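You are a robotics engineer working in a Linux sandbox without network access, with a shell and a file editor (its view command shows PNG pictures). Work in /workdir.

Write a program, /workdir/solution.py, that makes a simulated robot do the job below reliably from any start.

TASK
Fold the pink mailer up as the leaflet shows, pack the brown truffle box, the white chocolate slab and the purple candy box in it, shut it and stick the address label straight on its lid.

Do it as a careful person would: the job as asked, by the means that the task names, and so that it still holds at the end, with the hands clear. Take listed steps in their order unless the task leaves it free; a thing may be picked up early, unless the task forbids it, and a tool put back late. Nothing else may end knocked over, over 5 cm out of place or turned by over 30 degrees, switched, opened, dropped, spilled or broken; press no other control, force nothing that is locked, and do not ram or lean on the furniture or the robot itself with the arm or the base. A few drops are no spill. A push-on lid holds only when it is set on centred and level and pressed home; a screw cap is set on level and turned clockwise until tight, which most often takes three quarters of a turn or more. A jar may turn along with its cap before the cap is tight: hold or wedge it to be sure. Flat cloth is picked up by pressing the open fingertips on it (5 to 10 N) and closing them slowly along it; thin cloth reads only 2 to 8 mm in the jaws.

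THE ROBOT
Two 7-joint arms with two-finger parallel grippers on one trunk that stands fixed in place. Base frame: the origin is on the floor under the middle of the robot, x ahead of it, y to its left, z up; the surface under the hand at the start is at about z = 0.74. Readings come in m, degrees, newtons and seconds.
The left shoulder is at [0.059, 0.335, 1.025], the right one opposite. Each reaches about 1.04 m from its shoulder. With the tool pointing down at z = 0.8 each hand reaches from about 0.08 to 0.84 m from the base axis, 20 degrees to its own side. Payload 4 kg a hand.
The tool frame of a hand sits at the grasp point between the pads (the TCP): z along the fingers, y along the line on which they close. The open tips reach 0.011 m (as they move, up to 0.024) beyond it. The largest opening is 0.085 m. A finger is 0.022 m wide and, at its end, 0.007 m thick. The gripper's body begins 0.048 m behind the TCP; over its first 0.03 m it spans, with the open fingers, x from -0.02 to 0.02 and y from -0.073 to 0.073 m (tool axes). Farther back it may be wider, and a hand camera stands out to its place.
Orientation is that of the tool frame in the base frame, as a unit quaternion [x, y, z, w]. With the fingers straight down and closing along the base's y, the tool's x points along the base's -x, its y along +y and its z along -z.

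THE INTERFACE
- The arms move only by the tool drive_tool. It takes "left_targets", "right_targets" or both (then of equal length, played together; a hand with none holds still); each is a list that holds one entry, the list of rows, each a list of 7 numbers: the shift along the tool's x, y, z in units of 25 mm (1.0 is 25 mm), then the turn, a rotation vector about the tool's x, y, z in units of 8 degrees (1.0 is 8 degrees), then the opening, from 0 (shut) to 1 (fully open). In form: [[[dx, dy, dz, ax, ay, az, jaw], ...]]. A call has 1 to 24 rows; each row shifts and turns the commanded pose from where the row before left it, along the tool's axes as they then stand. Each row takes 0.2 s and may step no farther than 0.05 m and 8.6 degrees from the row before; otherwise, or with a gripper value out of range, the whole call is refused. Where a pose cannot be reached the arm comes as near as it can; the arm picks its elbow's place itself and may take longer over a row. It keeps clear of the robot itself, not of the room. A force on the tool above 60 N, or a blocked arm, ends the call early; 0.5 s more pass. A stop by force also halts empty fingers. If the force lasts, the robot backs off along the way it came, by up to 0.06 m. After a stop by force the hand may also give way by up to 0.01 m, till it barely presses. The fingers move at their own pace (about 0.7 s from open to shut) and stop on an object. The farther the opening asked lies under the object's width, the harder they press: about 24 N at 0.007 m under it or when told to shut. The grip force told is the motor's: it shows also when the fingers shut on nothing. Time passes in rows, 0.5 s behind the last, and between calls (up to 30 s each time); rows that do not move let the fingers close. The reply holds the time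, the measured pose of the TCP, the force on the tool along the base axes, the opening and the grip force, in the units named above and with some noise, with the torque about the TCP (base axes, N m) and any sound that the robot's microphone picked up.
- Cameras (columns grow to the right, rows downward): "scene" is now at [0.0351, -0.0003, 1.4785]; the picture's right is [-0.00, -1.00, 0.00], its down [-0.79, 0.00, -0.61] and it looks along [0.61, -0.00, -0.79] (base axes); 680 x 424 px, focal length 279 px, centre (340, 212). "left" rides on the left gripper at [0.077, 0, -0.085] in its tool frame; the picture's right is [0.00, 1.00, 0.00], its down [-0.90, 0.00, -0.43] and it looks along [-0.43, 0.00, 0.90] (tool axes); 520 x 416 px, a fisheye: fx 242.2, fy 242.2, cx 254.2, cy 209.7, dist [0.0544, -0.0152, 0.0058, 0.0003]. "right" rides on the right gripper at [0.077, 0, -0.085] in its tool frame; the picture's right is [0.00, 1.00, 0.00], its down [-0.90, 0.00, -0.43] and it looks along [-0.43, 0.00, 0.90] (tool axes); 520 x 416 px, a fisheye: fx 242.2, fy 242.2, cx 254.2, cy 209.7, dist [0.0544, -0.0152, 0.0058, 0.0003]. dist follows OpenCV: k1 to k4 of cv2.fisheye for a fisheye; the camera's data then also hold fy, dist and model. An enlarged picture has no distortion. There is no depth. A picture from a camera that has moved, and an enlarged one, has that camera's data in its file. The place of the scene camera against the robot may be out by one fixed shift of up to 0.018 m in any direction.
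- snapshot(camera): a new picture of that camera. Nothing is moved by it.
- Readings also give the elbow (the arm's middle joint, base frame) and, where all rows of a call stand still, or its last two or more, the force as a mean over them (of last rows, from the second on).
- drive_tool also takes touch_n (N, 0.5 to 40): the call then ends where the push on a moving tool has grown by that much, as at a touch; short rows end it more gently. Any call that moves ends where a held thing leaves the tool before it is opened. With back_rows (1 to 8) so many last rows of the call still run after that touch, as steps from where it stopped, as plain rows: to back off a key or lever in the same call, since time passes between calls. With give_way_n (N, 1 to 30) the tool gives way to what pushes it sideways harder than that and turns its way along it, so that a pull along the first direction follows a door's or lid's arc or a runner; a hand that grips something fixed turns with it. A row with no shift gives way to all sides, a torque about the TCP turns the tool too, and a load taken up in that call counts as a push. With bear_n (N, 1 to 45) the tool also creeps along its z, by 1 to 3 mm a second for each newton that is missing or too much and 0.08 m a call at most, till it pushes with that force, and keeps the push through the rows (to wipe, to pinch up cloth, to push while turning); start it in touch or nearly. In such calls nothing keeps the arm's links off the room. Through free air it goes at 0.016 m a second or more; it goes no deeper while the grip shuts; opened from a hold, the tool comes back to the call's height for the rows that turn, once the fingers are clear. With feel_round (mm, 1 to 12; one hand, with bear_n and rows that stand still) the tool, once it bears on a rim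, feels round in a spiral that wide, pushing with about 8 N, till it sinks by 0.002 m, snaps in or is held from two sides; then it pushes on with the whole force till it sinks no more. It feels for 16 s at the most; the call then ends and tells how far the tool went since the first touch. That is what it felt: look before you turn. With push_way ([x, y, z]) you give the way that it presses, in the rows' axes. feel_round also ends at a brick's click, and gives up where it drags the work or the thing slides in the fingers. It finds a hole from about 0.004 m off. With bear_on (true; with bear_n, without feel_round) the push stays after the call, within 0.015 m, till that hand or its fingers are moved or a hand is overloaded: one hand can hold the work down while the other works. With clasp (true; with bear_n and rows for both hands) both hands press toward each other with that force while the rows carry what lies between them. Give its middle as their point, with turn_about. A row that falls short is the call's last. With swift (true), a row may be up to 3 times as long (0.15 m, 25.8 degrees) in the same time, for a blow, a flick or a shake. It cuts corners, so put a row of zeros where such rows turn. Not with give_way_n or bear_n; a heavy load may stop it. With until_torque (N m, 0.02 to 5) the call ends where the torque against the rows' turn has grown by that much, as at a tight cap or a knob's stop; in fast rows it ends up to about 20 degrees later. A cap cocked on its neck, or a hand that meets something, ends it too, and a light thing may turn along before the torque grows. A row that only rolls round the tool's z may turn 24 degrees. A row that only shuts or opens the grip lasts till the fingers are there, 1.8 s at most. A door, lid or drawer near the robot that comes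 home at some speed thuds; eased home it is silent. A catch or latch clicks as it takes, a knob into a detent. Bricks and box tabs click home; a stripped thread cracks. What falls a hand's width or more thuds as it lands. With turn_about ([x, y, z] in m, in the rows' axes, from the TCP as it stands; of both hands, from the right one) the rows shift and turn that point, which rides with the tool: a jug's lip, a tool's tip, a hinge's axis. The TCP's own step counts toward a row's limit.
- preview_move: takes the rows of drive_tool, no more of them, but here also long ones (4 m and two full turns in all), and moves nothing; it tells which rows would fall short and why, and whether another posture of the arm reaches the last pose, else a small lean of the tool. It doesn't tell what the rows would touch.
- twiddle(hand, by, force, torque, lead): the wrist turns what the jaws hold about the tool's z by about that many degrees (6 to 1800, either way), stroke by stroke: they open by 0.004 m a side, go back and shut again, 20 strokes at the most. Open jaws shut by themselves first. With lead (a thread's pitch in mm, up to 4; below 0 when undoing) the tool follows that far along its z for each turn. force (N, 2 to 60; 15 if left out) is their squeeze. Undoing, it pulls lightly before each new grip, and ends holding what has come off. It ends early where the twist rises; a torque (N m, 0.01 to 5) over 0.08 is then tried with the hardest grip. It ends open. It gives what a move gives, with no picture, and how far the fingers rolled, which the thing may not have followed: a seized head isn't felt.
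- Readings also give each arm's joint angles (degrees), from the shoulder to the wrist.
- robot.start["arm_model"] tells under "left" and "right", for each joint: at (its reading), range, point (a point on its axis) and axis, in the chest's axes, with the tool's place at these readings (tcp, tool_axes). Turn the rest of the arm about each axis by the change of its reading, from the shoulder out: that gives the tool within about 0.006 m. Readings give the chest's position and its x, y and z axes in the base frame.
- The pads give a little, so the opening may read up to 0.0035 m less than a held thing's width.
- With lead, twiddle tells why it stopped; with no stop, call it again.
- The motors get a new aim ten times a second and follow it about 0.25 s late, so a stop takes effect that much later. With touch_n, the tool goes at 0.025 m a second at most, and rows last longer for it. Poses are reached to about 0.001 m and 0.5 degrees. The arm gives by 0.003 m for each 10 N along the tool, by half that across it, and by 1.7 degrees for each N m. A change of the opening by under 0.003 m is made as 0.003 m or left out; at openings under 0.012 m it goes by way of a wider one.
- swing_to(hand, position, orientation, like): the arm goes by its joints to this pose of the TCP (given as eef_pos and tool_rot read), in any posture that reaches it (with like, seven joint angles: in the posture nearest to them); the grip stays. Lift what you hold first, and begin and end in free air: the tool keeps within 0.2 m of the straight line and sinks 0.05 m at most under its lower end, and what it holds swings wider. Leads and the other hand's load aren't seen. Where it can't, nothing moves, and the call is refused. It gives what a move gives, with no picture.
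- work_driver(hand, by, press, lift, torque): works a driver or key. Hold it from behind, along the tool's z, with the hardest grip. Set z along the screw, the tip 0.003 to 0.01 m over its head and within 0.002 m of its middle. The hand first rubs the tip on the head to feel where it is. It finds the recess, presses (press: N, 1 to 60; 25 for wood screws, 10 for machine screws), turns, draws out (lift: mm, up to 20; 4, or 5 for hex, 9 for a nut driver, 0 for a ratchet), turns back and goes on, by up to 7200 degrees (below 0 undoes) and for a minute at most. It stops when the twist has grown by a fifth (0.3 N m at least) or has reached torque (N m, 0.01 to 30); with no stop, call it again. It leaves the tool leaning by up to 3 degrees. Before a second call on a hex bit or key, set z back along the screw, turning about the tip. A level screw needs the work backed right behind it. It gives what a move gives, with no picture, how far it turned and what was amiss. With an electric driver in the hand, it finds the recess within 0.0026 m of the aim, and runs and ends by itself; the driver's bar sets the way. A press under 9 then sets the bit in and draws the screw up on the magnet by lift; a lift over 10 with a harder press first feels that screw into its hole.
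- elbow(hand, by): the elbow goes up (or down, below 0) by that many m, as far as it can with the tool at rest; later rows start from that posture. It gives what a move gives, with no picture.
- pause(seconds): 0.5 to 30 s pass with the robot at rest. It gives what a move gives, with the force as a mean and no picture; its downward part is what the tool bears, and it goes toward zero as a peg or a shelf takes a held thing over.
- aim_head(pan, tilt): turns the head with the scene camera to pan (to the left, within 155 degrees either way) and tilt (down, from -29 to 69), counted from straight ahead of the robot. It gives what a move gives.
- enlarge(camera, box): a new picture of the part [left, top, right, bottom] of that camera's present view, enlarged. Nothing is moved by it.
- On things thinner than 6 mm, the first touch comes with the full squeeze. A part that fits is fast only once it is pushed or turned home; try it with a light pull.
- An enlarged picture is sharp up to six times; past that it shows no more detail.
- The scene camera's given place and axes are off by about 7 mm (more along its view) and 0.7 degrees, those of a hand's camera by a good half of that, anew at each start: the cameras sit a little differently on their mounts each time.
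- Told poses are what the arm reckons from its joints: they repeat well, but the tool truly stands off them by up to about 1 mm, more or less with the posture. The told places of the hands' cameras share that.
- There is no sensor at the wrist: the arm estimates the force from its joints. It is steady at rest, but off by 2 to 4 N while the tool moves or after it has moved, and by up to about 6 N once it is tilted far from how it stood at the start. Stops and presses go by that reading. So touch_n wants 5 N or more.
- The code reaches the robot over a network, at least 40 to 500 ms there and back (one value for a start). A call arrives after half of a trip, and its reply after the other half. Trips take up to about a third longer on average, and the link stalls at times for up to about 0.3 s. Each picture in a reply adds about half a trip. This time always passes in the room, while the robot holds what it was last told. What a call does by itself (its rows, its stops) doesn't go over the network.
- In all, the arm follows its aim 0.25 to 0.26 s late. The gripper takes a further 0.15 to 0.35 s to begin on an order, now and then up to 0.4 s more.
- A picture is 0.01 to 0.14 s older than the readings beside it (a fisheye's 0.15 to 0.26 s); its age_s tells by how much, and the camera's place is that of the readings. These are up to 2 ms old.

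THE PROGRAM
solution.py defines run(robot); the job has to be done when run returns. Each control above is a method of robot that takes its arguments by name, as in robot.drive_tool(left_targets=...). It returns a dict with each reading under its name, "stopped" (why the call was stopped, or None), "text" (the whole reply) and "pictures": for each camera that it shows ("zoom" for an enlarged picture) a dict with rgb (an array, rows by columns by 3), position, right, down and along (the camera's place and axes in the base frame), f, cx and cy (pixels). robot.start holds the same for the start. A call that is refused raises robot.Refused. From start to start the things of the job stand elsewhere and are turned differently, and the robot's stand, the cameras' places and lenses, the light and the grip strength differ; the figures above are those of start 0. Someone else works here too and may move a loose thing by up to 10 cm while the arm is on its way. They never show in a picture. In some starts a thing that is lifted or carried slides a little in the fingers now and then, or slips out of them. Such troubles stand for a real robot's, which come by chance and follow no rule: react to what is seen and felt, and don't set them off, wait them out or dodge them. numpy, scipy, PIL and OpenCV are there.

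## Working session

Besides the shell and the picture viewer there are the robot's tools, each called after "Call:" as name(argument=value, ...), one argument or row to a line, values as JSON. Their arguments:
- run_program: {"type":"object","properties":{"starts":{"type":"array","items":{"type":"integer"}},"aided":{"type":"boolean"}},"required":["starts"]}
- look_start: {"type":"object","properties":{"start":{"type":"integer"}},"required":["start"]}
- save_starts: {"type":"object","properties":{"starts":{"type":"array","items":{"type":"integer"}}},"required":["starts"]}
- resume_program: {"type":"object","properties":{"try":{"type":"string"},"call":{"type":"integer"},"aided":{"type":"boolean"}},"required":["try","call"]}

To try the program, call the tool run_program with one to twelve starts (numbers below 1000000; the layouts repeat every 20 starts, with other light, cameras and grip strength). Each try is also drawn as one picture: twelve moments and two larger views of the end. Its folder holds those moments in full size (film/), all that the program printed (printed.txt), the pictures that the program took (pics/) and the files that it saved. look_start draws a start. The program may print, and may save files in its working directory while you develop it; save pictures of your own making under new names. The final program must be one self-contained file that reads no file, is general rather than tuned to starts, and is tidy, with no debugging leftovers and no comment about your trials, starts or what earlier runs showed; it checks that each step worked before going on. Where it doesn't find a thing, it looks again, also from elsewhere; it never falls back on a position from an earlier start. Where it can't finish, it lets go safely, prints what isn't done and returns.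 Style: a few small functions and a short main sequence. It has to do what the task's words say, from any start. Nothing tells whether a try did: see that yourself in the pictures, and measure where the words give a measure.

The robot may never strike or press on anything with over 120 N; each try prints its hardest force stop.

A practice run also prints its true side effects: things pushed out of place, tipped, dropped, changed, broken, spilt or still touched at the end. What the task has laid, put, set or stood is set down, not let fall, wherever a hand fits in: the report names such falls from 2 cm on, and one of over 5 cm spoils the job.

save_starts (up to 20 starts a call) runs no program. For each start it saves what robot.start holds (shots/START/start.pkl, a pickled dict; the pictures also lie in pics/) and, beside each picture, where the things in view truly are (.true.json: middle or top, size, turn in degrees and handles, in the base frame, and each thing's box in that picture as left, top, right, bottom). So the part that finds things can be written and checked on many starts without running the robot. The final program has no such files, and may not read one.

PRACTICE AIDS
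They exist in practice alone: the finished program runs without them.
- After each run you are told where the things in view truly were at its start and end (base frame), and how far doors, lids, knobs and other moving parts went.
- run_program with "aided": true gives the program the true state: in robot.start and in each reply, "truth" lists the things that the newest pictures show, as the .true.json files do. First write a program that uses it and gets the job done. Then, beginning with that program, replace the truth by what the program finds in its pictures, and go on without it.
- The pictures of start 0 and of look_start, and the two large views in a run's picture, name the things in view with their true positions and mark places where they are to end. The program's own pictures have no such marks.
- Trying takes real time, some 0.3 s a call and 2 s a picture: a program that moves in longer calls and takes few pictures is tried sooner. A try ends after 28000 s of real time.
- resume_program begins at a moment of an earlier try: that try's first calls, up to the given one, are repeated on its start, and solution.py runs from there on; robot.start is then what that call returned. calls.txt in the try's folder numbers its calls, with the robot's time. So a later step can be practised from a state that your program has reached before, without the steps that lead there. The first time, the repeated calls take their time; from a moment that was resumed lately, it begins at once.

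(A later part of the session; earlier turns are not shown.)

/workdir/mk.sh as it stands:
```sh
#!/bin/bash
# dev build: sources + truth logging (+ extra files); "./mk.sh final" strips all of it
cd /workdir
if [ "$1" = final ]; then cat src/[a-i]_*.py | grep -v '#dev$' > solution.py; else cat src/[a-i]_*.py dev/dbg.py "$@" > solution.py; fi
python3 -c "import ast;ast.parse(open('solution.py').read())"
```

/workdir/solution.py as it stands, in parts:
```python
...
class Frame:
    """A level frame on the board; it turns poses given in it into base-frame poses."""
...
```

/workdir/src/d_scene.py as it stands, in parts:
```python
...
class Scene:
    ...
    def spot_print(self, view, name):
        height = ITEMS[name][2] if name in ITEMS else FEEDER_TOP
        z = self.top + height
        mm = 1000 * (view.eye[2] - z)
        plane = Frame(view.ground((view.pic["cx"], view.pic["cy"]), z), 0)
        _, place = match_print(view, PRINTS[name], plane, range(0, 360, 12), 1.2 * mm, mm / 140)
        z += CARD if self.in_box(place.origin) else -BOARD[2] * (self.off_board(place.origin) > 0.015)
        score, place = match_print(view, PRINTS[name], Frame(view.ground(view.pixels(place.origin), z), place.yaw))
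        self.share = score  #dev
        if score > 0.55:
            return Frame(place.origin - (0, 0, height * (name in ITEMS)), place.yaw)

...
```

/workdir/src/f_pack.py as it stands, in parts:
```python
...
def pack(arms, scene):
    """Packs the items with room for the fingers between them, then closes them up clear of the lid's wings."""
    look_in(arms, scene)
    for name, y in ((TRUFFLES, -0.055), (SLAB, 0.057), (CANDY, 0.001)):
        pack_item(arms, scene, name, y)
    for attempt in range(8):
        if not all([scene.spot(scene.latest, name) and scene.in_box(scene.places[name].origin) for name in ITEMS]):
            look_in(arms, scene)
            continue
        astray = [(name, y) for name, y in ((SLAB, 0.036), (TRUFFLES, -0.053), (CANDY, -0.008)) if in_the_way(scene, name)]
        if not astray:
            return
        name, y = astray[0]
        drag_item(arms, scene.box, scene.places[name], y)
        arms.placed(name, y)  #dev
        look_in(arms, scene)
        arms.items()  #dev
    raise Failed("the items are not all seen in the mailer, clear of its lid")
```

```bash
cd /workdir && cp -r src old/src_1105 && sed -i 's/(CANDY, 0.001)/(CANDY, 0)/' src/f_pack.py && sed -i 's/        if score > 0.55:\n            return Frame(place/XX/' src/d_scene.py && python3 - <<'E'
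import re
p='src/d_scene.py'
s=open(p).read()
s=s.replace("        if score > 0.55:\n            return Frame(place.origin","        if score > 0.5:\n            return Frame(place.origin")
open(p,'w').write(s)
E
grep -n "0.5:" src/d_scene.py; ./mk.sh && python3 -c "import ast;ast.parse(open('solution.py').read())"
```

```text
60:            if share > 0.5:
73:        if score > 0.5:
```

Call:
run_program(
  starts=[22,37,24,26,27,28,30,33,38,21],
  aided=true,
)

```text
start 22: the program ran to its end; ended at 464 s after 203 calls; force stops 0; side effects: none; picture: runs/050_start22/film.png
truly, at the start (base frame, m): pink mailer middle [0.515, -0.07, 0.749], turned -90.0 degrees; brown truffle box middle [0.588, 0.251, 0.757], turned 85.0 degrees; pink mailer inside top [0.519, -0.07, 0.751], turned -90.0 degrees; white chocolate slab middle [0.424, 0.239, 0.756], turned -162.0 degrees; purple candy box middle [0.726, 0.225, 0.757], turned -26.0 degrees; address label middle [0.563, -0.39, 0.824], turned -90.0 degrees; pink mailer right wall top middle [0.515, -0.23, 0.749], turned to -0.0 degrees (shut 90.0, open 0.0); pink mailer right inner wall middle [0.515, -0.264, 0.749], turned to -0.0 degrees (shut 90.0, open 0.0); pink mailer right outer wall middle [0.515, -0.195, 0.749], turned to 0.0 degrees (shut 90.0, open 0.0); pink mailer right front ear middle [0.428, -0.185, 0.749], turned to -0.0 degrees (shut 90.0, open 0.0); pink mailer right back ear middle [0.602, -0.185, 0.749], turned to 0.0 degrees (shut 90.0, open 0.0); pink mailer left inner wall middle [0.515, 0.124, 0.749], turned to -0.0 degrees (shut 90.0, open 0.0); label feeder middle [0.621, -0.39, 0.785], turned -90.0 degrees; pink mailer left wall top middle [0.515, 0.09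, 0.749], turned to -0.0 degrees (shut 90.0, open 0.0); pink mailer left front ear middle [0.428, 0.045, 0.749], turned to -0.0 degrees (shut 90.0, open 0.0); pink mailer left outer wall middle [0.515, 0.055, 0.749], turned to 0.0 degrees (shut 90.0, open 0.0)
truly, at the end (base frame, m): pink mailer inside top [0.481, -0.081, 0.751], turned -87.0 degrees; address label middle [0.481, -0.101, 0.812], turned -86.0 degrees; label feeder middle [0.621, -0.39, 0.785], turned -90.0 degrees; pink mailer right wall top middle [0.482, -0.171, 0.812], turned to 91.9 degrees (shut 90.0, open 0.0); pink mailer right outer wall middle [0.483, -0.174, 0.781], turned to 89.6 degrees (shut 90.0, open 0.0); pink mailer right lid wing middle [0.483, -0.163, 0.787], turned to 89.0 degrees (shut 90.0, open 0.0); pink mailer right inner wall middle [0.482, -0.167, 0.781], turned to 87.5 degrees (shut 90.0, open 0.0); pink mailer lid middle [0.478, -0.081, 0.81], turned to 91.5 degrees (shut 90.0, open 0.0); red checked napkin middle [0.793, 0.463, 0.76], its own corners [[0.688, 0.487, 0.741], [0.743, 0.412, 0.741], [0.754, 0.384, 0.741], [0.904, 0.533, 0.741]], 26% lying open; pink mailer back wall middle [0.533, -0.078, 0.781], turned to 90.9 degrees (shut 90.0, open 0.0); pink mailer tuck flap middle [0.424, -0.084, 0.78], turned to 88.1 degrees (shut 90.0, open 0.0); pink mailer front wall middle [0.421, -0.084, 0.781], turned to 89.3 degrees (shut 90.0, open 0.0); pink t-shirt middle [0.766, -0.629, 0.772], its own corners (two of the hem, then the upper outer ends) [[0.771, -0.708, 0.741], [0.762, -0.636, 0.741], [0.864, -0.579, 0.741], [0.689, -0.683, 0.741]], the middle of its top edge [0.788, -0.545, 0.745], 20% lying open; parcel board middle [0.611, -0.07, 0.744], turned -90.0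 degrees; pink mailer left wall top middle [0.472, 0.009, 0.812], turned to 90.9 degrees (shut 90.0, open 0.0)
truly, parts that move: pink mailer right wall top turns from 90 (shut) to 0 (open) degrees: -0 at the start, -0 to 98.4 on the way, 91.9 at the end; pink mailer right inner wall turns from 90 (shut) to 0 (open) degrees: -0 at the start, -0 to 109.2 on the way, 87.5 at the end; pink mailer right outer wall turns from 90 (shut) to 0 (open) degrees: 0 at the start, -0.1 to 90 on the way, 89.6 at the end; pink mailer right front ear turns from 90 (shut) to 0 (open) degrees: -0 at the start, -0 to 156.3 on the way, 89.5 at the end; pink mailer right back ear turns from 90 (shut) to 0 (open) degrees: 0 at the start, -38.6 to 172 on the way, 89.5 at the end; pink mailer left inner wall turns from 90 (shut) to 0 (open) degrees: -0 at the start, -0 to 109.3 on the way, 88.4 at the end; pink mailer left wall top turns from 90 (shut) to 0 (open) degrees: -0 at the start, -0.6 to 98.4 on the way, 90.9 at the end; pink mailer left front ear turns from 90 (shut) to 0 (open) degrees: -0 at the start, -0 to 160.5 on the way, 89.5 at the end

start 37: the program ran to its end; ended at 454 s after 201 calls; force stops 0; side effects: none; picture: runs/050_start37/film.png
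truly, at the start (base frame, m): pink mailer middle [0.509, -0.042, 0.749], turned -31.0 degrees; brown truffle box middle [0.383, 0.231, 0.757], turned 97.0 degrees; pink mailer inside top [0.511, -0.039, 0.751], turned -31.0 degrees; white chocolate slab middle [0.483, 0.36, 0.756], turned 67.0 degrees; purple candy box middle [0.594, 0.341, 0.757], turned 38.0 degrees; address label middle [0.463, -0.34, 0.824], turned -90.0 degrees; pink mailer front wall middle [0.464, -0.117, 0.749], turned to 0.0 degrees (shut 90.0, open 0.0); pink mailer left front ear middle [0.366, -0.058, 0.749], turned to -0.0 degrees (shut 90.0, open 0.0); pink mailer left lid wing middle [0.508, 0.162, 0.749], turned to 0.0 degrees (shut 90.0, open 0.0); pink mailer right front ear middle [0.563, -0.175, 0.749], turned to -0.0 degrees (shut 90.0, open 0.0); parcel board middle [0.51, -0.02, 0.744], turned -90.0 degrees; pink mailer left outer wall middle [0.402, 0.022, 0.749], turned to 0.0 degrees (shut 90.0, open 0.0); label feeder middle [0.521, -0.34, 0.785], turned -90.0 degrees; pink mailer right outer wall middle [0.616, -0.106, 0.749], turned to 0.0 degrees (shut 90.0, open 0.0); pink mailer left wall top middle [0.372, 0.04, 0.749], turned to -0.0 degrees (shut 90.0, open 0.0); pink mailer left back ear middle [0.455, 0.091, 0.749], turned to 0.0 degrees (shut 90.0, open 0.0)
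truly, at the end (base frame, m): pink mailer inside top [0.481, -0.018, 0.751], turned -88.0 degrees; address label middle [0.487, -0.038, 0.812], turned -85.0 degrees; label feeder middle [0.521, -0.34, 0.785], turned -90.0 degrees; red checked napkin middle [0.693, 0.513, 0.76], its own corners [[0.588, 0.536, 0.741], [0.643, 0.462, 0.741], [0.654, 0.433, 0.741], [0.805, 0.583, 0.741]], 26% lying open; pink t-shirt middle [0.666, -0.579, 0.772], its own corners (two of the hem, then the upper outer ends) [[0.67, -0.658, 0.741], [0.662, -0.586, 0.741], [0.764, -0.53, 0.741], [0.589, -0.634, 0.741]], the middle of its top edge [0.688, -0.495, 0.745], 20% lying open; pink mailer right wall top middle [0.481, -0.109, 0.812], turned to 90.9 degrees (shut 90.0, open 0.0); pink mailer right outer wall middle [0.481, -0.112, 0.781], turned to 89.6 degrees (shut 90.0, open 0.0); pink mailer right lid wing middle [0.482, -0.101, 0.787], turned to 89.0 degrees (shut 90.0, open 0.0); pink mailer right inner wall middle [0.481, -0.105, 0.781], turned to 88.4 degrees (shut 90.0, open 0.0); pink mailer left wall top middle [0.473, 0.072, 0.812], turned to 91.7 degrees (shut 90.0, open 0.0); pink mailer left outer wall middle [0.473, 0.075, 0.781], turned to 89.6 degrees (shut 90.0, open 0.0); pink mailer left inner wall middle [0.474, 0.068, 0.781], turned to 87.6 degrees (shut 90.0, open 0.0); pink mailer left lid wing middle [0.475, 0.058, 0.788], turned to 103.2 degrees (shut 90.0, open 0.0); pink mailer lid middle [0.478, -0.018, 0.81], turned to 91.5 degrees (shut 90.0, open 0.0)
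truly, parts that move: pink mailer front wall turns from 90 (shut) to 0 (open) degrees: 0 at the start, 0 to 89.6 on the way, 89.3 at the end; pink mailer left front ear turns from 90 (shut) to 0 (open) degrees: -0 at the start, -0 to 154.5 on the way, 89.5 at the end; pink mailer left lid wing turns from 90 (shut) to 0 (open) degrees: 0 at the start, 0 to 172 on the way, 103.2 at the end; pink mailer right front ear turns from 90 (shut) to 0 (open) degrees: -0 at the start, -0 to 156.8 on the way, 89.5 at the end; pink mailer left outer wall turns from 90 (shut) to 0 (open) degrees: 0 at the start, -5.2 to 90.3 on the way, 89.6 at the end; pink mailer right outer wall turns from 90 (shut) to 0 (open) degrees: 0 at the start, -0.1 to 90.4 on the way, 89.6 at the end; pink mailer left wall top turns from 90 (shut) to 0 (open) degrees: -0 at the start, -0.1 to 98.6 on the way, 91.7 at the end; pink mailer left back ear turns from 90 (shut) to 0 (open) degrees: 0 at the start, -78 to 171.3 on the way, 89.5 at the end

start 24: the program ran to its end; ended at 514 s after 202 calls; force stops 0; side effects: none; picture: runs/050_start24/film.png
truly, at the start (base frame, m): pink mailer middle [0.465, -0.02, 0.749], turned -90.0 degrees; brown truffle box middle [0.53, 0.318, 0.757], turned -133.0 degrees; pink mailer inside top [0.469, -0.02, 0.751], turned -90.0 degrees; white chocolate slab middle [0.688, 0.226, 0.756], turned 98.0 degrees; purple candy box middle [0.64, 0.358, 0.757], turned 137.0 degrees; address label middle [0.513, -0.34, 0.824], turned -90.0 degrees; pink mailer right back ear middle [0.552, -0.135, 0.749], turned to 0.0 degrees (shut 90.0, open 0.0); pink mailer right wall top middle [0.465, -0.18, 0.749], turned to -0.0 degrees (shut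 90.0, open 0.0); pink mailer right outer wall middle [0.465, -0.145, 0.749], turned to 0.0 degrees (shut 90.0, open 0.0); pink mailer right inner wall middle [0.465, -0.214, 0.749], turned to -0.0 degrees (shut 90.0, open 0.0); pink mailer right lid wing middle [0.64, -0.125, 0.749], turned to 0.0 degrees (shut 90.0, open 0.0); label feeder middle [0.571, -0.34, 0.785], turned -90.0 degrees; pink mailer right front ear middle [0.378, -0.135, 0.749], turned to -0.0 degrees (shut 90.0, open 0.0); pink mailer back wall middle [0.553, -0.02, 0.749], turned to -0.0 degrees (shut 90.0, open 0.0); parcel board middle [0.56, -0.02, 0.744], turned -90.0 degrees; pink mailer lid middle [0.639, -0.02, 0.749], turned to 0.0 degrees (shut 90.0, open 0.0)
truly, at the end (base frame, m): pink mailer inside top [0.481, -0.027, 0.751], turned -86.0 degrees; address label middle [0.483, -0.046, 0.812], turned -86.0 degrees; label feeder middle [0.571, -0.34, 0.785], turned -90.0 degrees; pink mailer right wall top middle [0.482, -0.117, 0.812], turned to 90.6 degrees (shut 90.0, open 0.0); red checked napkin middle [0.743, 0.513, 0.76], its own corners [[0.638, 0.537, 0.741], [0.693, 0.462, 0.741], [0.704, 0.434, 0.741], [0.854, 0.583, 0.741]], 26% lying open; pink t-shirt middle [0.716, -0.579, 0.772], its own corners (two of the hem, then the upper outer ends) [[0.721, -0.658, 0.741], [0.712, -0.586, 0.741], [0.814, -0.529, 0.741], [0.639, -0.633, 0.741]], the middle of its top edge [0.738, -0.495, 0.745], 20% lying open; pink mailer right outer wall middle [0.483, -0.121, 0.781], turned to 89.6 degrees (shut 90.0, open 0.0); pink mailer right lid wing middle [0.483, -0.11, 0.787], turned to 89.0 degrees (shut 90.0, open 0.0); pink mailer right inner wall middle [0.482, -0.114, 0.781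], turned to 88.7 degrees (shut 90.0, open 0.0); pink mailer left wall top middle [0.471, 0.063, 0.812], turned to 92.2 degrees (shut 90.0, open 0.0); pink mailer left outer wall middle [0.471, 0.066, 0.781], turned to 89.6 degrees (shut 90.0, open 0.0); pink mailer left inner wall middle [0.471, 0.059, 0.781], turned to 87.1 degrees (shut 90.0, open 0.0); pink mailer lid middle [0.477, -0.027, 0.81], turned to 91.5 degrees (shut 90.0, open 0.0)
truly, parts that move: pink mailer right back ear turns from 90 (shut) to 0 (open) degrees: 0 at the start, -39.4 to 169.3 on the way, 89.5 at the end; pink mailer right wall top turns from 90 (shut) to 0 (open) degrees: -0 at the start, -0 to 98.5 on the way, 90.6 at the end; pink mailer right outer wall turns from 90 (shut) to 0 (open) degrees: 0 at the start, -0.1 to 90.3 on the way, 89.6 at the end; pink mailer right inner wall turns from 90 (shut) to 0 (open) degrees: -0 at the start, -0 to 109.5 on the way, 88.7 at the end; pink mailer right lid wing turns from 90 (shut) to 0 (open) degrees: 0 at the start, 0 to 114.2 on the way, 89 at the end; pink mailer right front ear turns from 90 (shut) to 0 (open) degrees: -0 at the start, -0 to 158.5 on the way, 89.5 at the end; pink mailer back wall turns from 90 (shut) to 0 (open) degrees: -0 at the start, -0.1 to 162.4 on the way, 90.9 at the end; pink mailer lid turns from 90 (shut) to 0 (open) degrees: 0 at the start, -1.1 to 91.5 on the way, 91.5 at the end

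start 26: the program ran to its end; ended at 454 s after 203 calls; force stops 0; side effects: none; picture: runs/050_start26/film.png
truly, at the start (base frame, m): pink mailer middle [0.415, -0.02, 0.749], turned -90.0 degrees; brown truffle box middle [0.648, 0.333, 0.757], turned 59.0 degrees; pink mailer inside top [0.419, -0.02, 0.751], turned -90.0 degrees; white chocolate slab middle [0.507, 0.316, 0.756], turned 74.0 degrees; purple candy box middle [0.401, 0.367, 0.757], turned -123.0 degrees; address label middle [0.463, -0.34, 0.824], turned -90.0 degrees; pink mailer left inner wall middle [0.415, 0.174, 0.749], turned to -0.0 degrees (shut 90.0, open 0.0); pink mailer left wall top middle [0.415, 0.14, 0.749], turned to -0.0 degrees (shut 90.0, open 0.0); pink mailer left back ear middle [0.502, 0.095, 0.749], turned to 0.0 degrees (shut 90.0, open 0.0); pink mailer right outer wall middle [0.415, -0.145, 0.749], turned to 0.0 degrees (shut 90.0, open 0.0); pink mailer right back ear middle [0.502, -0.135, 0.749], turned to 0.0 degrees (shut 90.0, open 0.0); pink mailer right wall top middle [0.415, -0.18, 0.749], turned to -0.0 degrees (shut 90.0, open 0.0); pink mailer left outer wall middle [0.415, 0.105, 0.749], turned to 0.0 degrees (shut 90.0, open 0.0); pink mailer left lid wing middle [0.59, 0.085, 0.749], turned to 0.0 degrees (shut 90.0, open 0.0); red checked napkin middle [0.693, 0.513, 0.76], its own corners [[0.588, 0.536, 0.741], [0.643, 0.462, 0.741], [0.654, 0.433, 0.741], [0.805, 0.583, 0.741]], 26% lying open; pink mailer right inner wall middle [0.415, -0.214, 0.749], turned to -0.0 degrees (shut 90.0, open 0.0)
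truly, at the end (base frame, m): pink mailer inside top [0.479, -0.016, 0.751], turned -87.0 degrees; address label middle [0.48, -0.038, 0.812], turned -85.0 degrees; label feeder middle [0.521, -0.34, 0.785], turned -90.0 degrees; red checked napkin middle [0.693, 0.513, 0.76], its own corners [[0.588, 0.536, 0.741], [0.643, 0.462, 0.741], [0.654, 0.433, 0.741], [0.805, 0.583, 0.741]], 26% lying open; pink t-shirt middle [0.666, -0.579, 0.772], its own corners (two of the hem, then the upper outer ends) [[0.67, -0.658, 0.741], [0.662, -0.586, 0.741], [0.764, -0.53, 0.741], [0.589, -0.634, 0.741]], the middle of its top edge [0.688, -0.495, 0.745], 20% lying open; pink mailer right wall top middle [0.479, -0.107, 0.812], turned to 90.7 degrees (shut 90.0, open 0.0); pink mailer right outer wall middle [0.479, -0.11, 0.781], turned to 89.6 degrees (shut 90.0, open 0.0); pink mailer right lid wing middle [0.48, -0.099, 0.787], turned to 89.0 degrees (shut 90.0, open 0.0); pink mailer right inner wall middle [0.479, -0.103, 0.781], turned to 88.6 degrees (shut 90.0, open 0.0); pink mailer left wall top middle [0.47, 0.073, 0.812], turned to 92.5 degrees (shut 90.0, open 0.0); pink mailer left outer wall middle [0.47, 0.077, 0.781], turned to 89.6 degrees (shut 90.0, open 0.0); pink mailer left inner wall middle [0.471, 0.07, 0.781], turned to 86.9 degrees (shut 90.0, open 0.0); pink mailer lid middle [0.475, -0.017, 0.81], turned to 91.5 degrees (shut 90.0, open 0.0)
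truly, parts that move: pink mailer left inner wall turns from 90 (shut) to 0 (open) degrees: -0 at the start, -0 to 109.8 on the way, 86.9 at the end; pink mailer left wall top turns from 90 (shut) to 0 (open) degrees: -0 at the start, -0 to 98.6 on the way, 92.5 at the end; pink mailer left back ear turns from 90 (shut) to 0 (open) degrees: 0 at the start, -78.2 to 168 on the way, 89.5 at the end; pink mailer right outer wall turns from 90 (shut) to 0 (open) degrees: 0 at the start, -0.1 to 90.2 on the way, 89.6 at the end; pink mailer right back ear turns from 90 (shut) to 0 (open) degrees: 0 at the start, -39.4 to 171.4 on the way, 89.5 at the end; pink mailer right wall top turns from 90 (shut) to 0 (open) degrees: -0 at the start, -0 to 98.9 on the way, 90.7 at the end; pink mailer left outer wall turns from 90 (shut) to 0 (open) degrees: 0 at the start, -5.4 to 90.3 on the way, 89.6 at the end; pink mailer left lid wing turns from 90 (shut) to 0 (open) degrees: 0 at the start, 0 to 172 on the way, 103.3 at the end

start 27: the program ran to its end; ended at 482 s after 211 calls; force stops 0; side effects: none; picture: runs/050_start27/film.png
truly, at the start (base frame, m): pink mailer middle [0.415, -0.02, 0.749], turned -90.0 degrees; brown truffle box middle [0.345, 0.344, 0.757], turned -25.0 degrees; pink mailer inside top [0.419, -0.02, 0.751], turned -90.0 degrees; white chocolate slab middle [0.477, 0.354, 0.756], turned 89.0 degrees; purple candy box middle [0.488, 0.261, 0.757], turned -34.0 degrees; address label middle [0.463, -0.34, 0.824], turned -90.0 degrees; pink mailer left inner wall middle [0.415, 0.174, 0.749], turned to -0.0 degrees (shut 90.0, open 0.0); pink mailer left wall top middle [0.415, 0.14, 0.749], turned to -0.0 degrees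 (shut 90.0, open 0.0); pink mailer front wall middle [0.327, -0.02, 0.749], turned to 0.0 degrees (shut 90.0, open 0.0); pink mailer left back ear middle [0.502, 0.095, 0.749], turned to 0.0 degrees (shut 90.0, open 0.0); pink mailer right front ear middle [0.328, -0.135, 0.749], turned to -0.0 degrees (shut 90.0, open 0.0); pink mailer right outer wall middle [0.415, -0.145, 0.749], turned to 0.0 degrees (shut 90.0, open 0.0); pink mailer left lid wing middle [0.59, 0.085, 0.749], turned to 0.0 degrees (shut 90.0, open 0.0); pink mailer left outer wall middle [0.415, 0.105, 0.749], turned to 0.0 degrees (shut 90.0, open 0.0); pink mailer back wall middle [0.503, -0.02, 0.749], turned to -0.0 degrees (shut 90.0, open 0.0); pink mailer right wall top middle [0.415, -0.18, 0.749], turned to -0.0 degrees (shut 90.0, open 0.0)
truly, at the end (base frame, m): pink mailer inside top [0.485, -0.01, 0.751], turned -86.0 degrees; address label middle [0.487, -0.028, 0.812], turned -83.0 degrees; label feeder middle [0.521, -0.34, 0.785], turned -90.0 degrees; red checked napkin middle [0.693, 0.513, 0.76], its own corners [[0.588, 0.537, 0.741], [0.643, 0.462, 0.741], [0.654, 0.434, 0.741], [0.804, 0.583, 0.741]], 26% lying open; pink t-shirt middle [0.666, -0.579, 0.772], its own corners (two of the hem, then the upper outer ends) [[0.671, -0.658, 0.741], [0.662, -0.586, 0.741], [0.764, -0.529, 0.741], [0.589, -0.633, 0.741]], the middle of its top edge [0.688, -0.495, 0.745], 20% lying open; pink mailer right wall top middle [0.487, -0.1, 0.812], turned to 91.7 degrees (shut 90.0, open 0.0); pink mailer right outer wall middle [0.488, -0.103, 0.781], turned to 89.6 degrees (shut 90.0, open 0.0); pink mailer left wall top middle [0.474, 0.08, 0.812], turned to 91.5 degrees (shut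 90.0, open 0.0); pink mailer right lid wing middle [0.488, -0.092, 0.787], turned to 89.0 degrees (shut 90.0, open 0.0); pink mailer right inner wall middle [0.487, -0.096, 0.781], turned to 87.7 degrees (shut 90.0, open 0.0); pink mailer left outer wall middle [0.474, 0.083, 0.781], turned to 89.6 degrees (shut 90.0, open 0.0); pink mailer left inner wall middle [0.474, 0.076, 0.781], turned to 87.9 degrees (shut 90.0, open 0.0)
truly, parts that move: pink mailer left inner wall turns from 90 (shut) to 0 (open) degrees: -0 at the start, -0 to 109.5 on the way, 87.9 at the end; pink mailer left wall top turns from 90 (shut) to 0 (open) degrees: -0 at the start, -0.8 to 98.2 on the way, 91.5 at the end; pink mailer front wall turns from 90 (shut) to 0 (open) degrees: 0 at the start, 0 to 89.6 on the way, 89.4 at the end; pink mailer left back ear turns from 90 (shut) to 0 (open) degrees: 0 at the start, -78.4 to 164.5 on the way, 89.5 at the end; pink mailer right front ear turns from 90 (shut) to 0 (open) degrees: -0 at the start, -0 to 156.4 on the way, 89.5 at the end; pink mailer right outer wall turns from 90 (shut) to 0 (open) degrees: 0 at the start, -0.1 to 90 on the way, 89.6 at the end; pink mailer left lid wing turns from 90 (shut) to 0 (open) degrees: 0 at the start, 0 to 172 on the way, 103.3 at the end; pink mailer left outer wall turns from 90 (shut) to 0 (open) degrees: 0 at the start, -3.8 to 90.3 on the way, 89.6 at the end

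start 28: the program ran to its end; ended at 416 s after 197 calls; force stops 0; side effects: none; picture: runs/050_start28/film.png
truly, at the start (base frame, m): pink mailer middle [0.481, 0.013, 0.749], turned -71.0 degrees; brown truffle box middle [0.469, 0.418, 0.757], turned -83.0 degrees; pink mailer inside top [0.485, 0.014, 0.751], turned -71.0 degrees; white chocolate slab middle [0.54, 0.345, 0.756], turned -94.0 degrees; purple candy box middle [0.646, 0.378, 0.757], turned -51.0 degrees; address label middle [0.513, -0.29, 0.824], turned -90.0 degrees; pink mailer right outer wall middle [0.521, -0.106, 0.749], turned to 0.0 degrees (shut 90.0, open 0.0); pink mailer right wall top middle [0.532, -0.139, 0.749], turned to -0.0 degrees (shut 90.0, open 0.0); pink mailer right inner wall middle [0.543, -0.171, 0.749], turned to -0.0 degrees (shut 90.0, open 0.0); pink mailer right back ear middle [0.6, -0.069, 0.749], turned to 0.0 degrees (shut 90.0, open 0.0); pink mailer right front ear middle [0.435, -0.124, 0.749], turned to -0.0 degrees (shut 90.0, open 0.0); label feeder middle [0.571, -0.29, 0.785], turned -90.0 degrees; parcel board middle [0.56, 0.03, 0.744], turned -90.0 degrees; pink mailer back wall middle [0.565, 0.041, 0.749], turned to -0.0 degrees (shut 90.0, open 0.0); pink mailer front wall middle [0.398, -0.015, 0.749], turned to 0.0 degrees (shut 90.0, open 0.0); pink mailer right lid wing middle [0.68, -0.031, 0.749], turned to 0.0 degrees (shut 90.0, open 0.0)
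truly, at the end (base frame, m): pink mailer middle [0.463, 0.071, 0.749], turned -90.0 degrees; brown truffle box middle [0.471, 0.035, 0.76], turned 180.0 degrees; pink mailer inside top [0.467, 0.071, 0.751], turned -90.0 degrees; white chocolate slab middle [0.472, 0.135, 0.759], turned 178.0 degrees; purple candy box middle [0.445, 0.187, 0.757], turned 180.0 degrees; address label middle [0.513, -0.29, 0.823], turned -90.0 degrees; label feeder middle [0.571, -0.29, 0.785], turned -90.0 degrees; pink mailer left lid wing middle [0.522, 0.176, 0.868], turned to 0.1 degrees (shut 90.0, open 0.0); pink mailer left wall top middle [0.464, 0.161, 0.812], turned to 94.8 degrees (shut 90.0, open 0.0); pink mailer tuck flap middle [0.516, 0.071, 0.95], turned to 12.3 degrees (shut 90.0, open 0.0); pink mailer left outer wall middle [0.464, 0.164, 0.781], turned to 89.6 degrees (shut 90.0, open 0.0); pink t-shirt middle [0.716, -0.529, 0.772], its own corners (two of the hem, then the upper outer ends) [[0.72, -0.608, 0.741], [0.712, -0.536, 0.741], [0.814, -0.48, 0.741], [0.639, -0.584, 0.741]], the middle of its top edge [0.738, -0.445, 0.745], 20% lying open; pink mailer left inner wall middle [0.464, 0.158, 0.781], turned to 85.5 degrees (shut 90.0, open 0.0); pink mailer lid middle [0.521, 0.071, 0.867], turned to -0.2 degrees (shut 90.0, open 0.0); red checked napkin middle [0.743, 0.563, 0.76], its own corners [[0.638, 0.586, 0.741], [0.693, 0.512, 0.741], [0.704, 0.483, 0.741], [0.855, 0.633, 0.741]], 26% lying open; pink mailer right lid wing middle [0.521, -0.035, 0.868], turned to 0.1 degrees (shut 90.0, open 0.0)
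truly, parts that move: pink mailer right outer wall turns from 90 (shut) to 0 (open) degrees: 0 at the start, -0.1 to 90.4 on the way, 89.6 at the end; pink mailer right wall top turns from 90 (shut) to 0 (open) degrees: -0 at the start, -0 to 98.5 on the way, 90 at the end; pink mailer right inner wall turns from 90 (shut) to 0 (open) degrees: -0 at the start, -0 to 109.1 on the way, 89.3 at the end; pink mailer right back ear turns from 90 (shut) to 0 (open) degrees: 0 at the start, -38.4 to 172 on the way, 89.5 at the end; pink mailer right front ear turns from 90 (shut) to 0 (open) degrees: -0 at the start, -0 to 156.7 on the way, 89.5 at the end; pink mailer back wall turns from 90 (shut) to 0 (open) degrees: -0 at the start, -0 to 162.3 on the way, 89.4 at the end; pink mailer front wall turns from 90 (shut) to 0 (open) degrees: 0 at the start, 0 to 90 on the way, 89.6 at the end; pink mailer right lid wing turns from 90 (shut) to 0 (open) degrees: 0 at the start, 0 to 0.2 on the way, 0.1 at the end
Stopped: the purple candy box cannot be got into the mailer. Not done: pack it, shut it, stick the label on.

start 30: the program ran to its end; ended at 470 s after 208 calls; force stops 0; side effects: none; picture: runs/050_start30/film.png
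truly, at the start (base frame, m): pink mailer middle [0.465, -0.02, 0.749], turned -90.0 degrees; brown truffle box middle [0.5, 0.337, 0.757], turned -109.0 degrees; pink mailer inside top [0.469, -0.02, 0.751], turned -90.0 degrees; white chocolate slab middle [0.599, 0.275, 0.756], turned 13.0 degrees; purple candy box middle [0.373, 0.308, 0.757], turned 60.0 degrees; address label middle [0.513, -0.34, 0.824], turned -90.0 degrees; pink mailer right back ear middle [0.552, -0.135, 0.749], turned to 0.0 degrees (shut 90.0, open 0.0); pink mailer right outer wall middle [0.465, -0.145, 0.749], turned to 0.0 degrees (shut 90.0, open 0.0); pink mailer right wall top middle [0.465, -0.18, 0.749], turned to -0.0 degrees (shut 90.0, open 0.0); pink mailer right inner wall middle [0.465, -0.214, 0.749], turned to -0.0 degrees (shut 90.0, open 0.0); pink mailer right lid wing middle [0.64, -0.125, 0.749], turned to 0.0 degrees (shut 90.0, open 0.0); pink mailer back wall middle [0.553, -0.02, 0.749], turned to -0.0 degrees (shut 90.0, open 0.0); parcel board middle [0.56, -0.02, 0.744], turned -90.0 degrees; pink mailer right front ear middle [0.378, -0.135, 0.749], turned to -0.0 degrees (shut 90.0, open 0.0); pink mailer left inner wall middle [0.465, 0.174, 0.749], turned to -0.0 degrees (shut 90.0, open 0.0); pink mailer lid middle [0.639, -0.02, 0.749], turned to 0.0 degrees (shut 90.0, open 0.0)
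truly, at the end (base frame, m): pink mailer inside top [0.482, -0.012, 0.751], turned -87.0 degrees; address label middle [0.486, -0.03, 0.812], turned -84.0 degrees; label feeder middle [0.572, -0.34, 0.785], turned -90.0 degrees; red checked napkin middle [0.743, 0.513, 0.76], its own corners [[0.638, 0.537, 0.741], [0.693, 0.462, 0.741], [0.704, 0.434, 0.741], [0.854, 0.583, 0.741]], 26% lying open; pink mailer right wall top middle [0.482, -0.103, 0.812], turned to 91.1 degrees (shut 90.0, open 0.0); pink t-shirt middle [0.716, -0.579, 0.772], its own corners (two of the hem, then the upper outer ends) [[0.721, -0.658, 0.741], [0.712, -0.586, 0.741], [0.814, -0.529, 0.741], [0.639, -0.633, 0.741]], the middle of its top edge [0.738, -0.495, 0.745], 20% lying open; pink mailer right outer wall middle [0.483, -0.106, 0.781], turned to 89.6 degrees (shut 90.0, open 0.0); pink mailer left wall top middle [0.473, 0.078, 0.812], turned to 91.3 degrees (shut 90.0, open 0.0); pink mailer right lid wing middle [0.483, -0.095, 0.787], turned to 89.0 degrees (shut 90.0, open 0.0); pink mailer right inner wall middle [0.482, -0.099, 0.781], turned to 88.2 degrees (shut 90.0, open 0.0); pink mailer left outer wall middle [0.473, 0.081, 0.781], turned to 89.6 degrees (shut 90.0, open 0.0); pink mailer left inner wall middle [0.473, 0.074, 0.781], turned to 88.0 degrees (shut 90.0, open 0.0); pink mailer lid middle [0.478, -0.012, 0.81], turned to 91.5 degrees (shut 90.0, open 0.0)
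truly, parts that move: pink mailer right back ear turns from 90 (shut) to 0 (open) degrees: 0 at the start, -38.9 to 172 on the way, 89.5 at the end; pink mailer right outer wall turns from 90 (shut) to 0 (open) degrees: 0 at the start, -0.1 to 90.4 on the way, 89.6 at the end; pink mailer right wall top turns from 90 (shut) to 0 (open) degrees: -0 at the start, -0 to 98.6 on the way, 91.1 at the end; pink mailer right inner wall turns from 90 (shut) to 0 (open) degrees: -0 at the start, -0 to 109.1 on the way, 88.2 at the end; pink mailer right lid wing turns from 90 (shut) to 0 (open) degrees: 0 at the start, 0 to 114.9 on the way, 89 at the end; pink mailer back wall turns from 90 (shut) to 0 (open) degrees: -0 at the start, -0.1 to 162.4 on the way, 90.9 at the end; pink mailer right front ear turns from 90 (shut) to 0 (open) degrees: -0 at the start, -0 to 156.8 on the way, 89.5 at the end; pink mailer left inner wall turns from 90 (shut) to 0 (open) degrees: -0 at the start, -0 to 108.8 on the way, 88 at the end

start 33: the program ran to its end; ended at 488 s after 215 calls; force stops 0; side effects: none; picture: runs/050_start33/film.png
truly, at the start (base frame, m): pink mailer middle [0.493, 0.034, 0.749], turned -104.0 degrees; brown truffle box middle [0.411, 0.318, 0.757], turned -84.0 degrees; pink mailer inside top [0.497, 0.033, 0.751], turned -104.0 degrees; white chocolate slab middle [0.492, 0.4, 0.756], turned 102.0 degrees; purple candy box middle [0.583, 0.355, 0.757], turned -116.0 degrees; address label middle [0.521, -0.291, 0.824], turned -89.0 degrees; pink mailer right back ear middle [0.549, -0.099, 0.749], turned to 0.0 degrees (shut 90.0, open 0.0); pink mailer right outer wall middle [0.462, -0.087, 0.749], turned to 0.0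 degrees (shut 90.0, open 0.0); pink mailer right wall top middle [0.454, -0.121, 0.749], turned to -0.0 degrees (shut 90.0, open 0.0); pink mailer right inner wall middle [0.445, -0.154, 0.749], turned to -0.0 degrees (shut 90.0, open 0.0); pink mailer right lid wing middle [0.636, -0.111, 0.749], turned to 0.0 degrees (shut 90.0, open 0.0); label feeder middle [0.579, -0.29, 0.785], turned -89.0 degrees; pink mailer back wall middle [0.578, 0.012, 0.749], turned to -0.0 degrees (shut 90.0, open 0.0); pink mailer left inner wall middle [0.54, 0.222, 0.749], turned to -0.0 degrees (shut 90.0, open 0.0); parcel board middle [0.565, 0.03, 0.744], turned -89.0 degrees; pink mailer right front ear middle [0.381, -0.056, 0.749], turned to -0.0 degrees (shut 90.0, open 0.0)
truly, at the end (base frame, m): pink mailer inside top [0.505, 0.044, 0.751], turned -88.0 degrees; address label middle [0.509, 0.025, 0.812], turned -86.0 degrees; label feeder middle [0.58, -0.29, 0.785], turned -89.0 degrees; pink mailer left wall top middle [0.498, 0.134, 0.813], turned to 89.3 degrees (shut 90.0, open 0.0); pink t-shirt middle [0.716, -0.529, 0.772], its own corners (two of the hem, then the upper outer ends) [[0.721, -0.608, 0.741], [0.712, -0.536, 0.741], [0.814, -0.479, 0.741], [0.639, -0.583, 0.741]], the middle of its top edge [0.738, -0.445, 0.745], 20% lying open; pink mailer left outer wall middle [0.498, 0.138, 0.781], turned to 89.6 degrees (shut 90.0, open 0.0); pink mailer left inner wall middle [0.498, 0.131, 0.782], turned to 90.0 degrees (shut 90.0, open 0.0); red checked napkin middle [0.743, 0.563, 0.76], its own corners [[0.638, 0.587, 0.741], [0.693, 0.512, 0.741], [0.704, 0.484, 0.741], [0.854, 0.633, 0.741]], 26% lying open; pink mailer right wall top middle [0.504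, -0.046, 0.812], turned to 91.0 degrees (shut 90.0, open 0.0); pink mailer lid middle [0.502, 0.044, 0.81], turned to 91.5 degrees (shut 90.0, open 0.0); pink mailer right outer wall middle [0.504, -0.049, 0.781], turned to 89.6 degrees (shut 90.0, open 0.0); pink mailer back wall middle [0.557, 0.046, 0.781], turned to 90.9 degrees (shut 90.0, open 0.0); pink mailer right inner wall middle [0.504, -0.042, 0.781], turned to 88.3 degrees (shut 90.0, open 0.0); pink mailer right lid wing middle [0.505, -0.038, 0.787], turned to 89.0 degrees (shut 90.0, open 0.0); pink mailer tuck flap middle [0.448, 0.042, 0.78], turned to 88.1 degrees (shut 90.0, open 0.0); pink mailer front wall middle [0.444, 0.042, 0.781], turned to 89.4 degrees (shut 90.0, open 0.0)
truly, parts that move: pink mailer right back ear turns from 90 (shut) to 0 (open) degrees: 0 at the start, -39.7 to 172 on the way, 89.5 at the end; pink mailer right outer wall turns from 90 (shut) to 0 (open) degrees: 0 at the start, -0.1 to 90.4 on the way, 89.6 at the end; pink mailer right wall top turns from 90 (shut) to 0 (open) degrees: -0 at the start, -0 to 98.7 on the way, 91 at the end; pink mailer right inner wall turns from 90 (shut) to 0 (open) degrees: -0 at the start, -0 to 109 on the way, 88.3 at the end; pink mailer right lid wing turns from 90 (shut) to 0 (open) degrees: 0 at the start, 0 to 113.8 on the way, 89 at the end; pink mailer back wall turns from 90 (shut) to 0 (open) degrees: -0 at the start, -0.1 to 162.6 on the way, 90.9 at the end; pink mailer left inner wall turns from 90 (shut) to 0 (open) degrees: -0 at the start, -0 to 109.7 on the way, 90 at the end; pink mailer right front ear turns from 90 (shut) to 0 (open) degrees: -0 at the start, -0 to 155.2 on the way, 89.5 at the end

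start 38: the program ran to its end; ended at 462 s after 202 calls; force stops 0; side effects: none; picture: runs/050_start38/film.png
truly, at the start (base frame, m): pink mailer middle [0.415, -0.02, 0.749], turned -90.0 degrees; brown truffle box middle [0.588, 0.259, 0.757], turned -90.0 degrees; pink mailer inside top [0.419, -0.02, 0.751], turned -90.0 degrees; white chocolate slab middle [0.55, 0.359, 0.756], turned -143.0 degrees; purple candy box middle [0.652, 0.23, 0.757], turned 101.0 degrees; address label middle [0.463, -0.34, 0.824], turned -90.0 degrees; pink mailer right outer wall middle [0.415, -0.145, 0.749], turned to 0.0 degrees (shut 90.0, open 0.0); pink mailer right wall top middle [0.415, -0.18, 0.749], turned to -0.0 degrees (shut 90.0, open 0.0); pink mailer right back ear middle [0.502, -0.135, 0.749], turned to 0.0 degrees (shut 90.0, open 0.0); pink mailer right inner wall middle [0.415, -0.214, 0.749], turned to -0.0 degrees (shut 90.0, open 0.0); pink mailer right front ear middle [0.328, -0.135, 0.749], turned to -0.0 degrees (shut 90.0, open 0.0); pink mailer left inner wall middle [0.415, 0.174, 0.749], turned to -0.0 degrees (shut 90.0, open 0.0); pink mailer back wall middle [0.503, -0.02, 0.749], turned to -0.0 degrees (shut 90.0, open 0.0); parcel board middle [0.51, -0.02, 0.744], turned -90.0 degrees; pink mailer right lid wing middle [0.59, -0.125, 0.749], turned to 0.0 degrees (shut 90.0, open 0.0); pink mailer left wall top middle [0.415, 0.14, 0.749], turned to -0.0 degrees (shut 90.0, open 0.0)
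truly, at the end (base frame, m): pink mailer inside top [0.481, -0.026, 0.751], turned -87.0 degrees; address label middle [0.481, -0.046, 0.812], turned -85.0 degrees; label feeder middle [0.521, -0.34, 0.785], turned -90.0 degrees; red checked napkin middle [0.693, 0.513, 0.76], its own corners [[0.588, 0.537, 0.741], [0.643, 0.462, 0.741], [0.654, 0.434, 0.741], [0.804, 0.583, 0.741]], 26% lying open; pink t-shirt middle [0.666, -0.579, 0.772], its own corners (two of the hem, then the upper outer ends) [[0.671, -0.658, 0.741], [0.662, -0.586, 0.741], [0.764, -0.529, 0.741], [0.589, -0.633, 0.741]], the middle of its top edge [0.688, -0.495, 0.745], 20% lying open; pink mailer right wall top middle [0.482, -0.117, 0.812], turned to 92.0 degrees (shut 90.0, open 0.0); pink mailer right outer wall middle [0.483, -0.12, 0.781], turned to 89.6 degrees (shut 90.0, open 0.0); pink mailer right lid wing middle [0.483, -0.109, 0.787], turned to 89.0 degrees (shut 90.0, open 0.0); pink mailer right inner wall middle [0.482, -0.113, 0.781], turned to 87.4 degrees (shut 90.0, open 0.0); pink mailer left wall top middle [0.472, 0.064, 0.812], turned to 91.9 degrees (shut 90.0, open 0.0); pink mailer left outer wall middle [0.471, 0.067, 0.781], turned to 89.6 degrees (shut 90.0, open 0.0); pink mailer left inner wall middle [0.472, 0.06, 0.781], turned to 87.4 degrees (shut 90.0, open 0.0); pink mailer lid middle [0.478, -0.026, 0.81], turned to 91.5 degrees (shut 90.0, open 0.0)
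truly, parts that move: pink mailer right outer wall turns from 90 (shut) to 0 (open) degrees: 0 at the start, -0.1 to 90.4 on the way, 89.6 at the end; pink mailer right wall top turns from 90 (shut) to 0 (open) degrees: -0 at the start, -0 to 98.9 on the way, 92 at the end; pink mailer right back ear turns from 90 (shut) to 0 (open) degrees: 0 at the start, -39.4 to 170.3 on the way, 89.5 at the end; pink mailer right inner wall turns from 90 (shut) to 0 (open) degrees: -0 at the start, -0 to 109.1 on the way, 87.4 at the end; pink mailer right front ear turns from 90 (shut) to 0 (open) degrees: -0 at the start, -0 to 157.5 on the way, 89.5 at the end; pink mailer left inner wall turns from 90 (shut) to 0 (open) degrees: -0 at the start, -0 to 108.9 on the way, 87.4 at the end; pink mailer back wall turns from 90 (shut) to 0 (open) degrees: -0 at the start, -0 to 162.5 on the way, 90.9 at the end; pink mailer right lid wing turns from 90 (shut) to 0 (open) degrees: 0 at the start, 0 to 111.5 on the way, 89 at the end

start 21: the program ran to its end; ended at 479 s after 209 calls; force stops 0; side effects: none; picture: runs/050_start21/film.png
truly, at the start (base frame, m): pink mailer middle [0.512, -0.006, 0.749], turned 139.0 degrees; brown truffle box middle [0.329, 0.265, 0.757], turned -128.0 degrees; pink mailer inside top [0.509, -0.009, 0.751], turned 139.0 degrees; white chocolate slab middle [0.459, 0.252, 0.756], turned -139.0 degrees; purple candy box middle [0.589, 0.342, 0.757], turned 131.0 degrees; address label middle [0.463, -0.34, 0.824], turned -90.0 degrees; pink mailer left back ear middle [0.542, -0.147, 0.749], turned to 0.0 degrees (shut 90.0, open 0.0); pink mailer left lid wing middle [0.476, -0.207, 0.749], turned to 0.0 degrees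 (shut 90.0, open 0.0); pink mailer left outer wall middle [0.606, -0.088, 0.749], turned to 0.0 degrees (shut 90.0, open 0.0); pink mailer back wall middle [0.454, -0.072, 0.749], turned to -0.0 degrees (shut 90.0, open 0.0); pink mailer left wall top middle [0.633, -0.111, 0.749], turned to -0.0 degrees (shut 90.0, open 0.0); pink mailer lid middle [0.397, -0.137, 0.749], turned to 0.0 degrees (shut 90.0, open 0.0); parcel board middle [0.51, -0.02, 0.744], turned -90.0 degrees; pink mailer left inner wall middle [0.658, -0.133, 0.749], turned to -0.0 degrees (shut 90.0, open 0.0); label feeder middle [0.521, -0.34, 0.785], turned -90.0 degrees; pink mailer left front ear middle [0.656, -0.016, 0.749], turned to -0.0 degrees (shut 90.0, open 0.0)
truly, at the end (base frame, m): pink mailer inside top [0.481, -0.021, 0.751], turned -87.0 degrees; address label middle [0.484, -0.041, 0.812], turned -86.0 degrees; label feeder middle [0.521, -0.34, 0.785], turned -90.0 degrees; red checked napkin middle [0.693, 0.513, 0.76], its own corners [[0.588, 0.537, 0.741], [0.643, 0.462, 0.741], [0.654, 0.434, 0.741], [0.804, 0.583, 0.741]], 26% lying open; pink t-shirt middle [0.666, -0.579, 0.772], its own corners (two of the hem, then the upper outer ends) [[0.671, -0.658, 0.741], [0.662, -0.586, 0.741], [0.764, -0.529, 0.741], [0.589, -0.633, 0.741]], the middle of its top edge [0.688, -0.495, 0.745], 20% lying open; pink mailer right wall top middle [0.481, -0.111, 0.812], turned to 91.7 degrees (shut 90.0, open 0.0); pink mailer right outer wall middle [0.481, -0.114, 0.781], turned to 89.6 degrees (shut 90.0, open 0.0); pink mailer right lid wing middle [0.482, -0.103, 0.787], turned to 89.0 degrees (shut 90.0, open 0.0); pink mailer right inner wall middle [0.481, -0.107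, 0.781], turned to 87.7 degrees (shut 90.0, open 0.0); pink mailer left wall top middle [0.472, 0.069, 0.812], turned to 90.9 degrees (shut 90.0, open 0.0); pink mailer left outer wall middle [0.472, 0.072, 0.781], turned to 89.6 degrees (shut 90.0, open 0.0); pink mailer left inner wall middle [0.472, 0.065, 0.781], turned to 88.4 degrees (shut 90.0, open 0.0); pink mailer lid middle [0.477, -0.021, 0.81], turned to 91.5 degrees (shut 90.0, open 0.0)
truly, parts that move: pink mailer left back ear turns from 90 (shut) to 0 (open) degrees: 0 at the start, -77.3 to 164.6 on the way, 89.5 at the end; pink mailer left lid wing turns from 90 (shut) to 0 (open) degrees: 0 at the start, 0 to 172 on the way, 103.3 at the end; pink mailer left outer wall turns from 90 (shut) to 0 (open) degrees: 0 at the start, -3.6 to 90.1 on the way, 89.6 at the end; pink mailer back wall turns from 90 (shut) to 0 (open) degrees: -0 at the start, -0 to 162.3 on the way, 90.9 at the end; pink mailer left wall top turns from 90 (shut) to 0 (open) degrees: -0 at the start, -0.1 to 98.9 on the way, 90.9 at the end; pink mailer lid turns from 90 (shut) to 0 (open) degrees: 0 at the start, -1.6 to 91.5 on the way, 91.5 at the end; pink mailer left inner wall turns from 90 (shut) to 0 (open) degrees: -0 at the start, -0 to 109.5 on the way, 88.4 at the end; pink mailer left front ear turns from 90 (shut) to 0 (open) degrees: -0 at the start, -0 to 158.3 on the way, 89.5 at the end
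```

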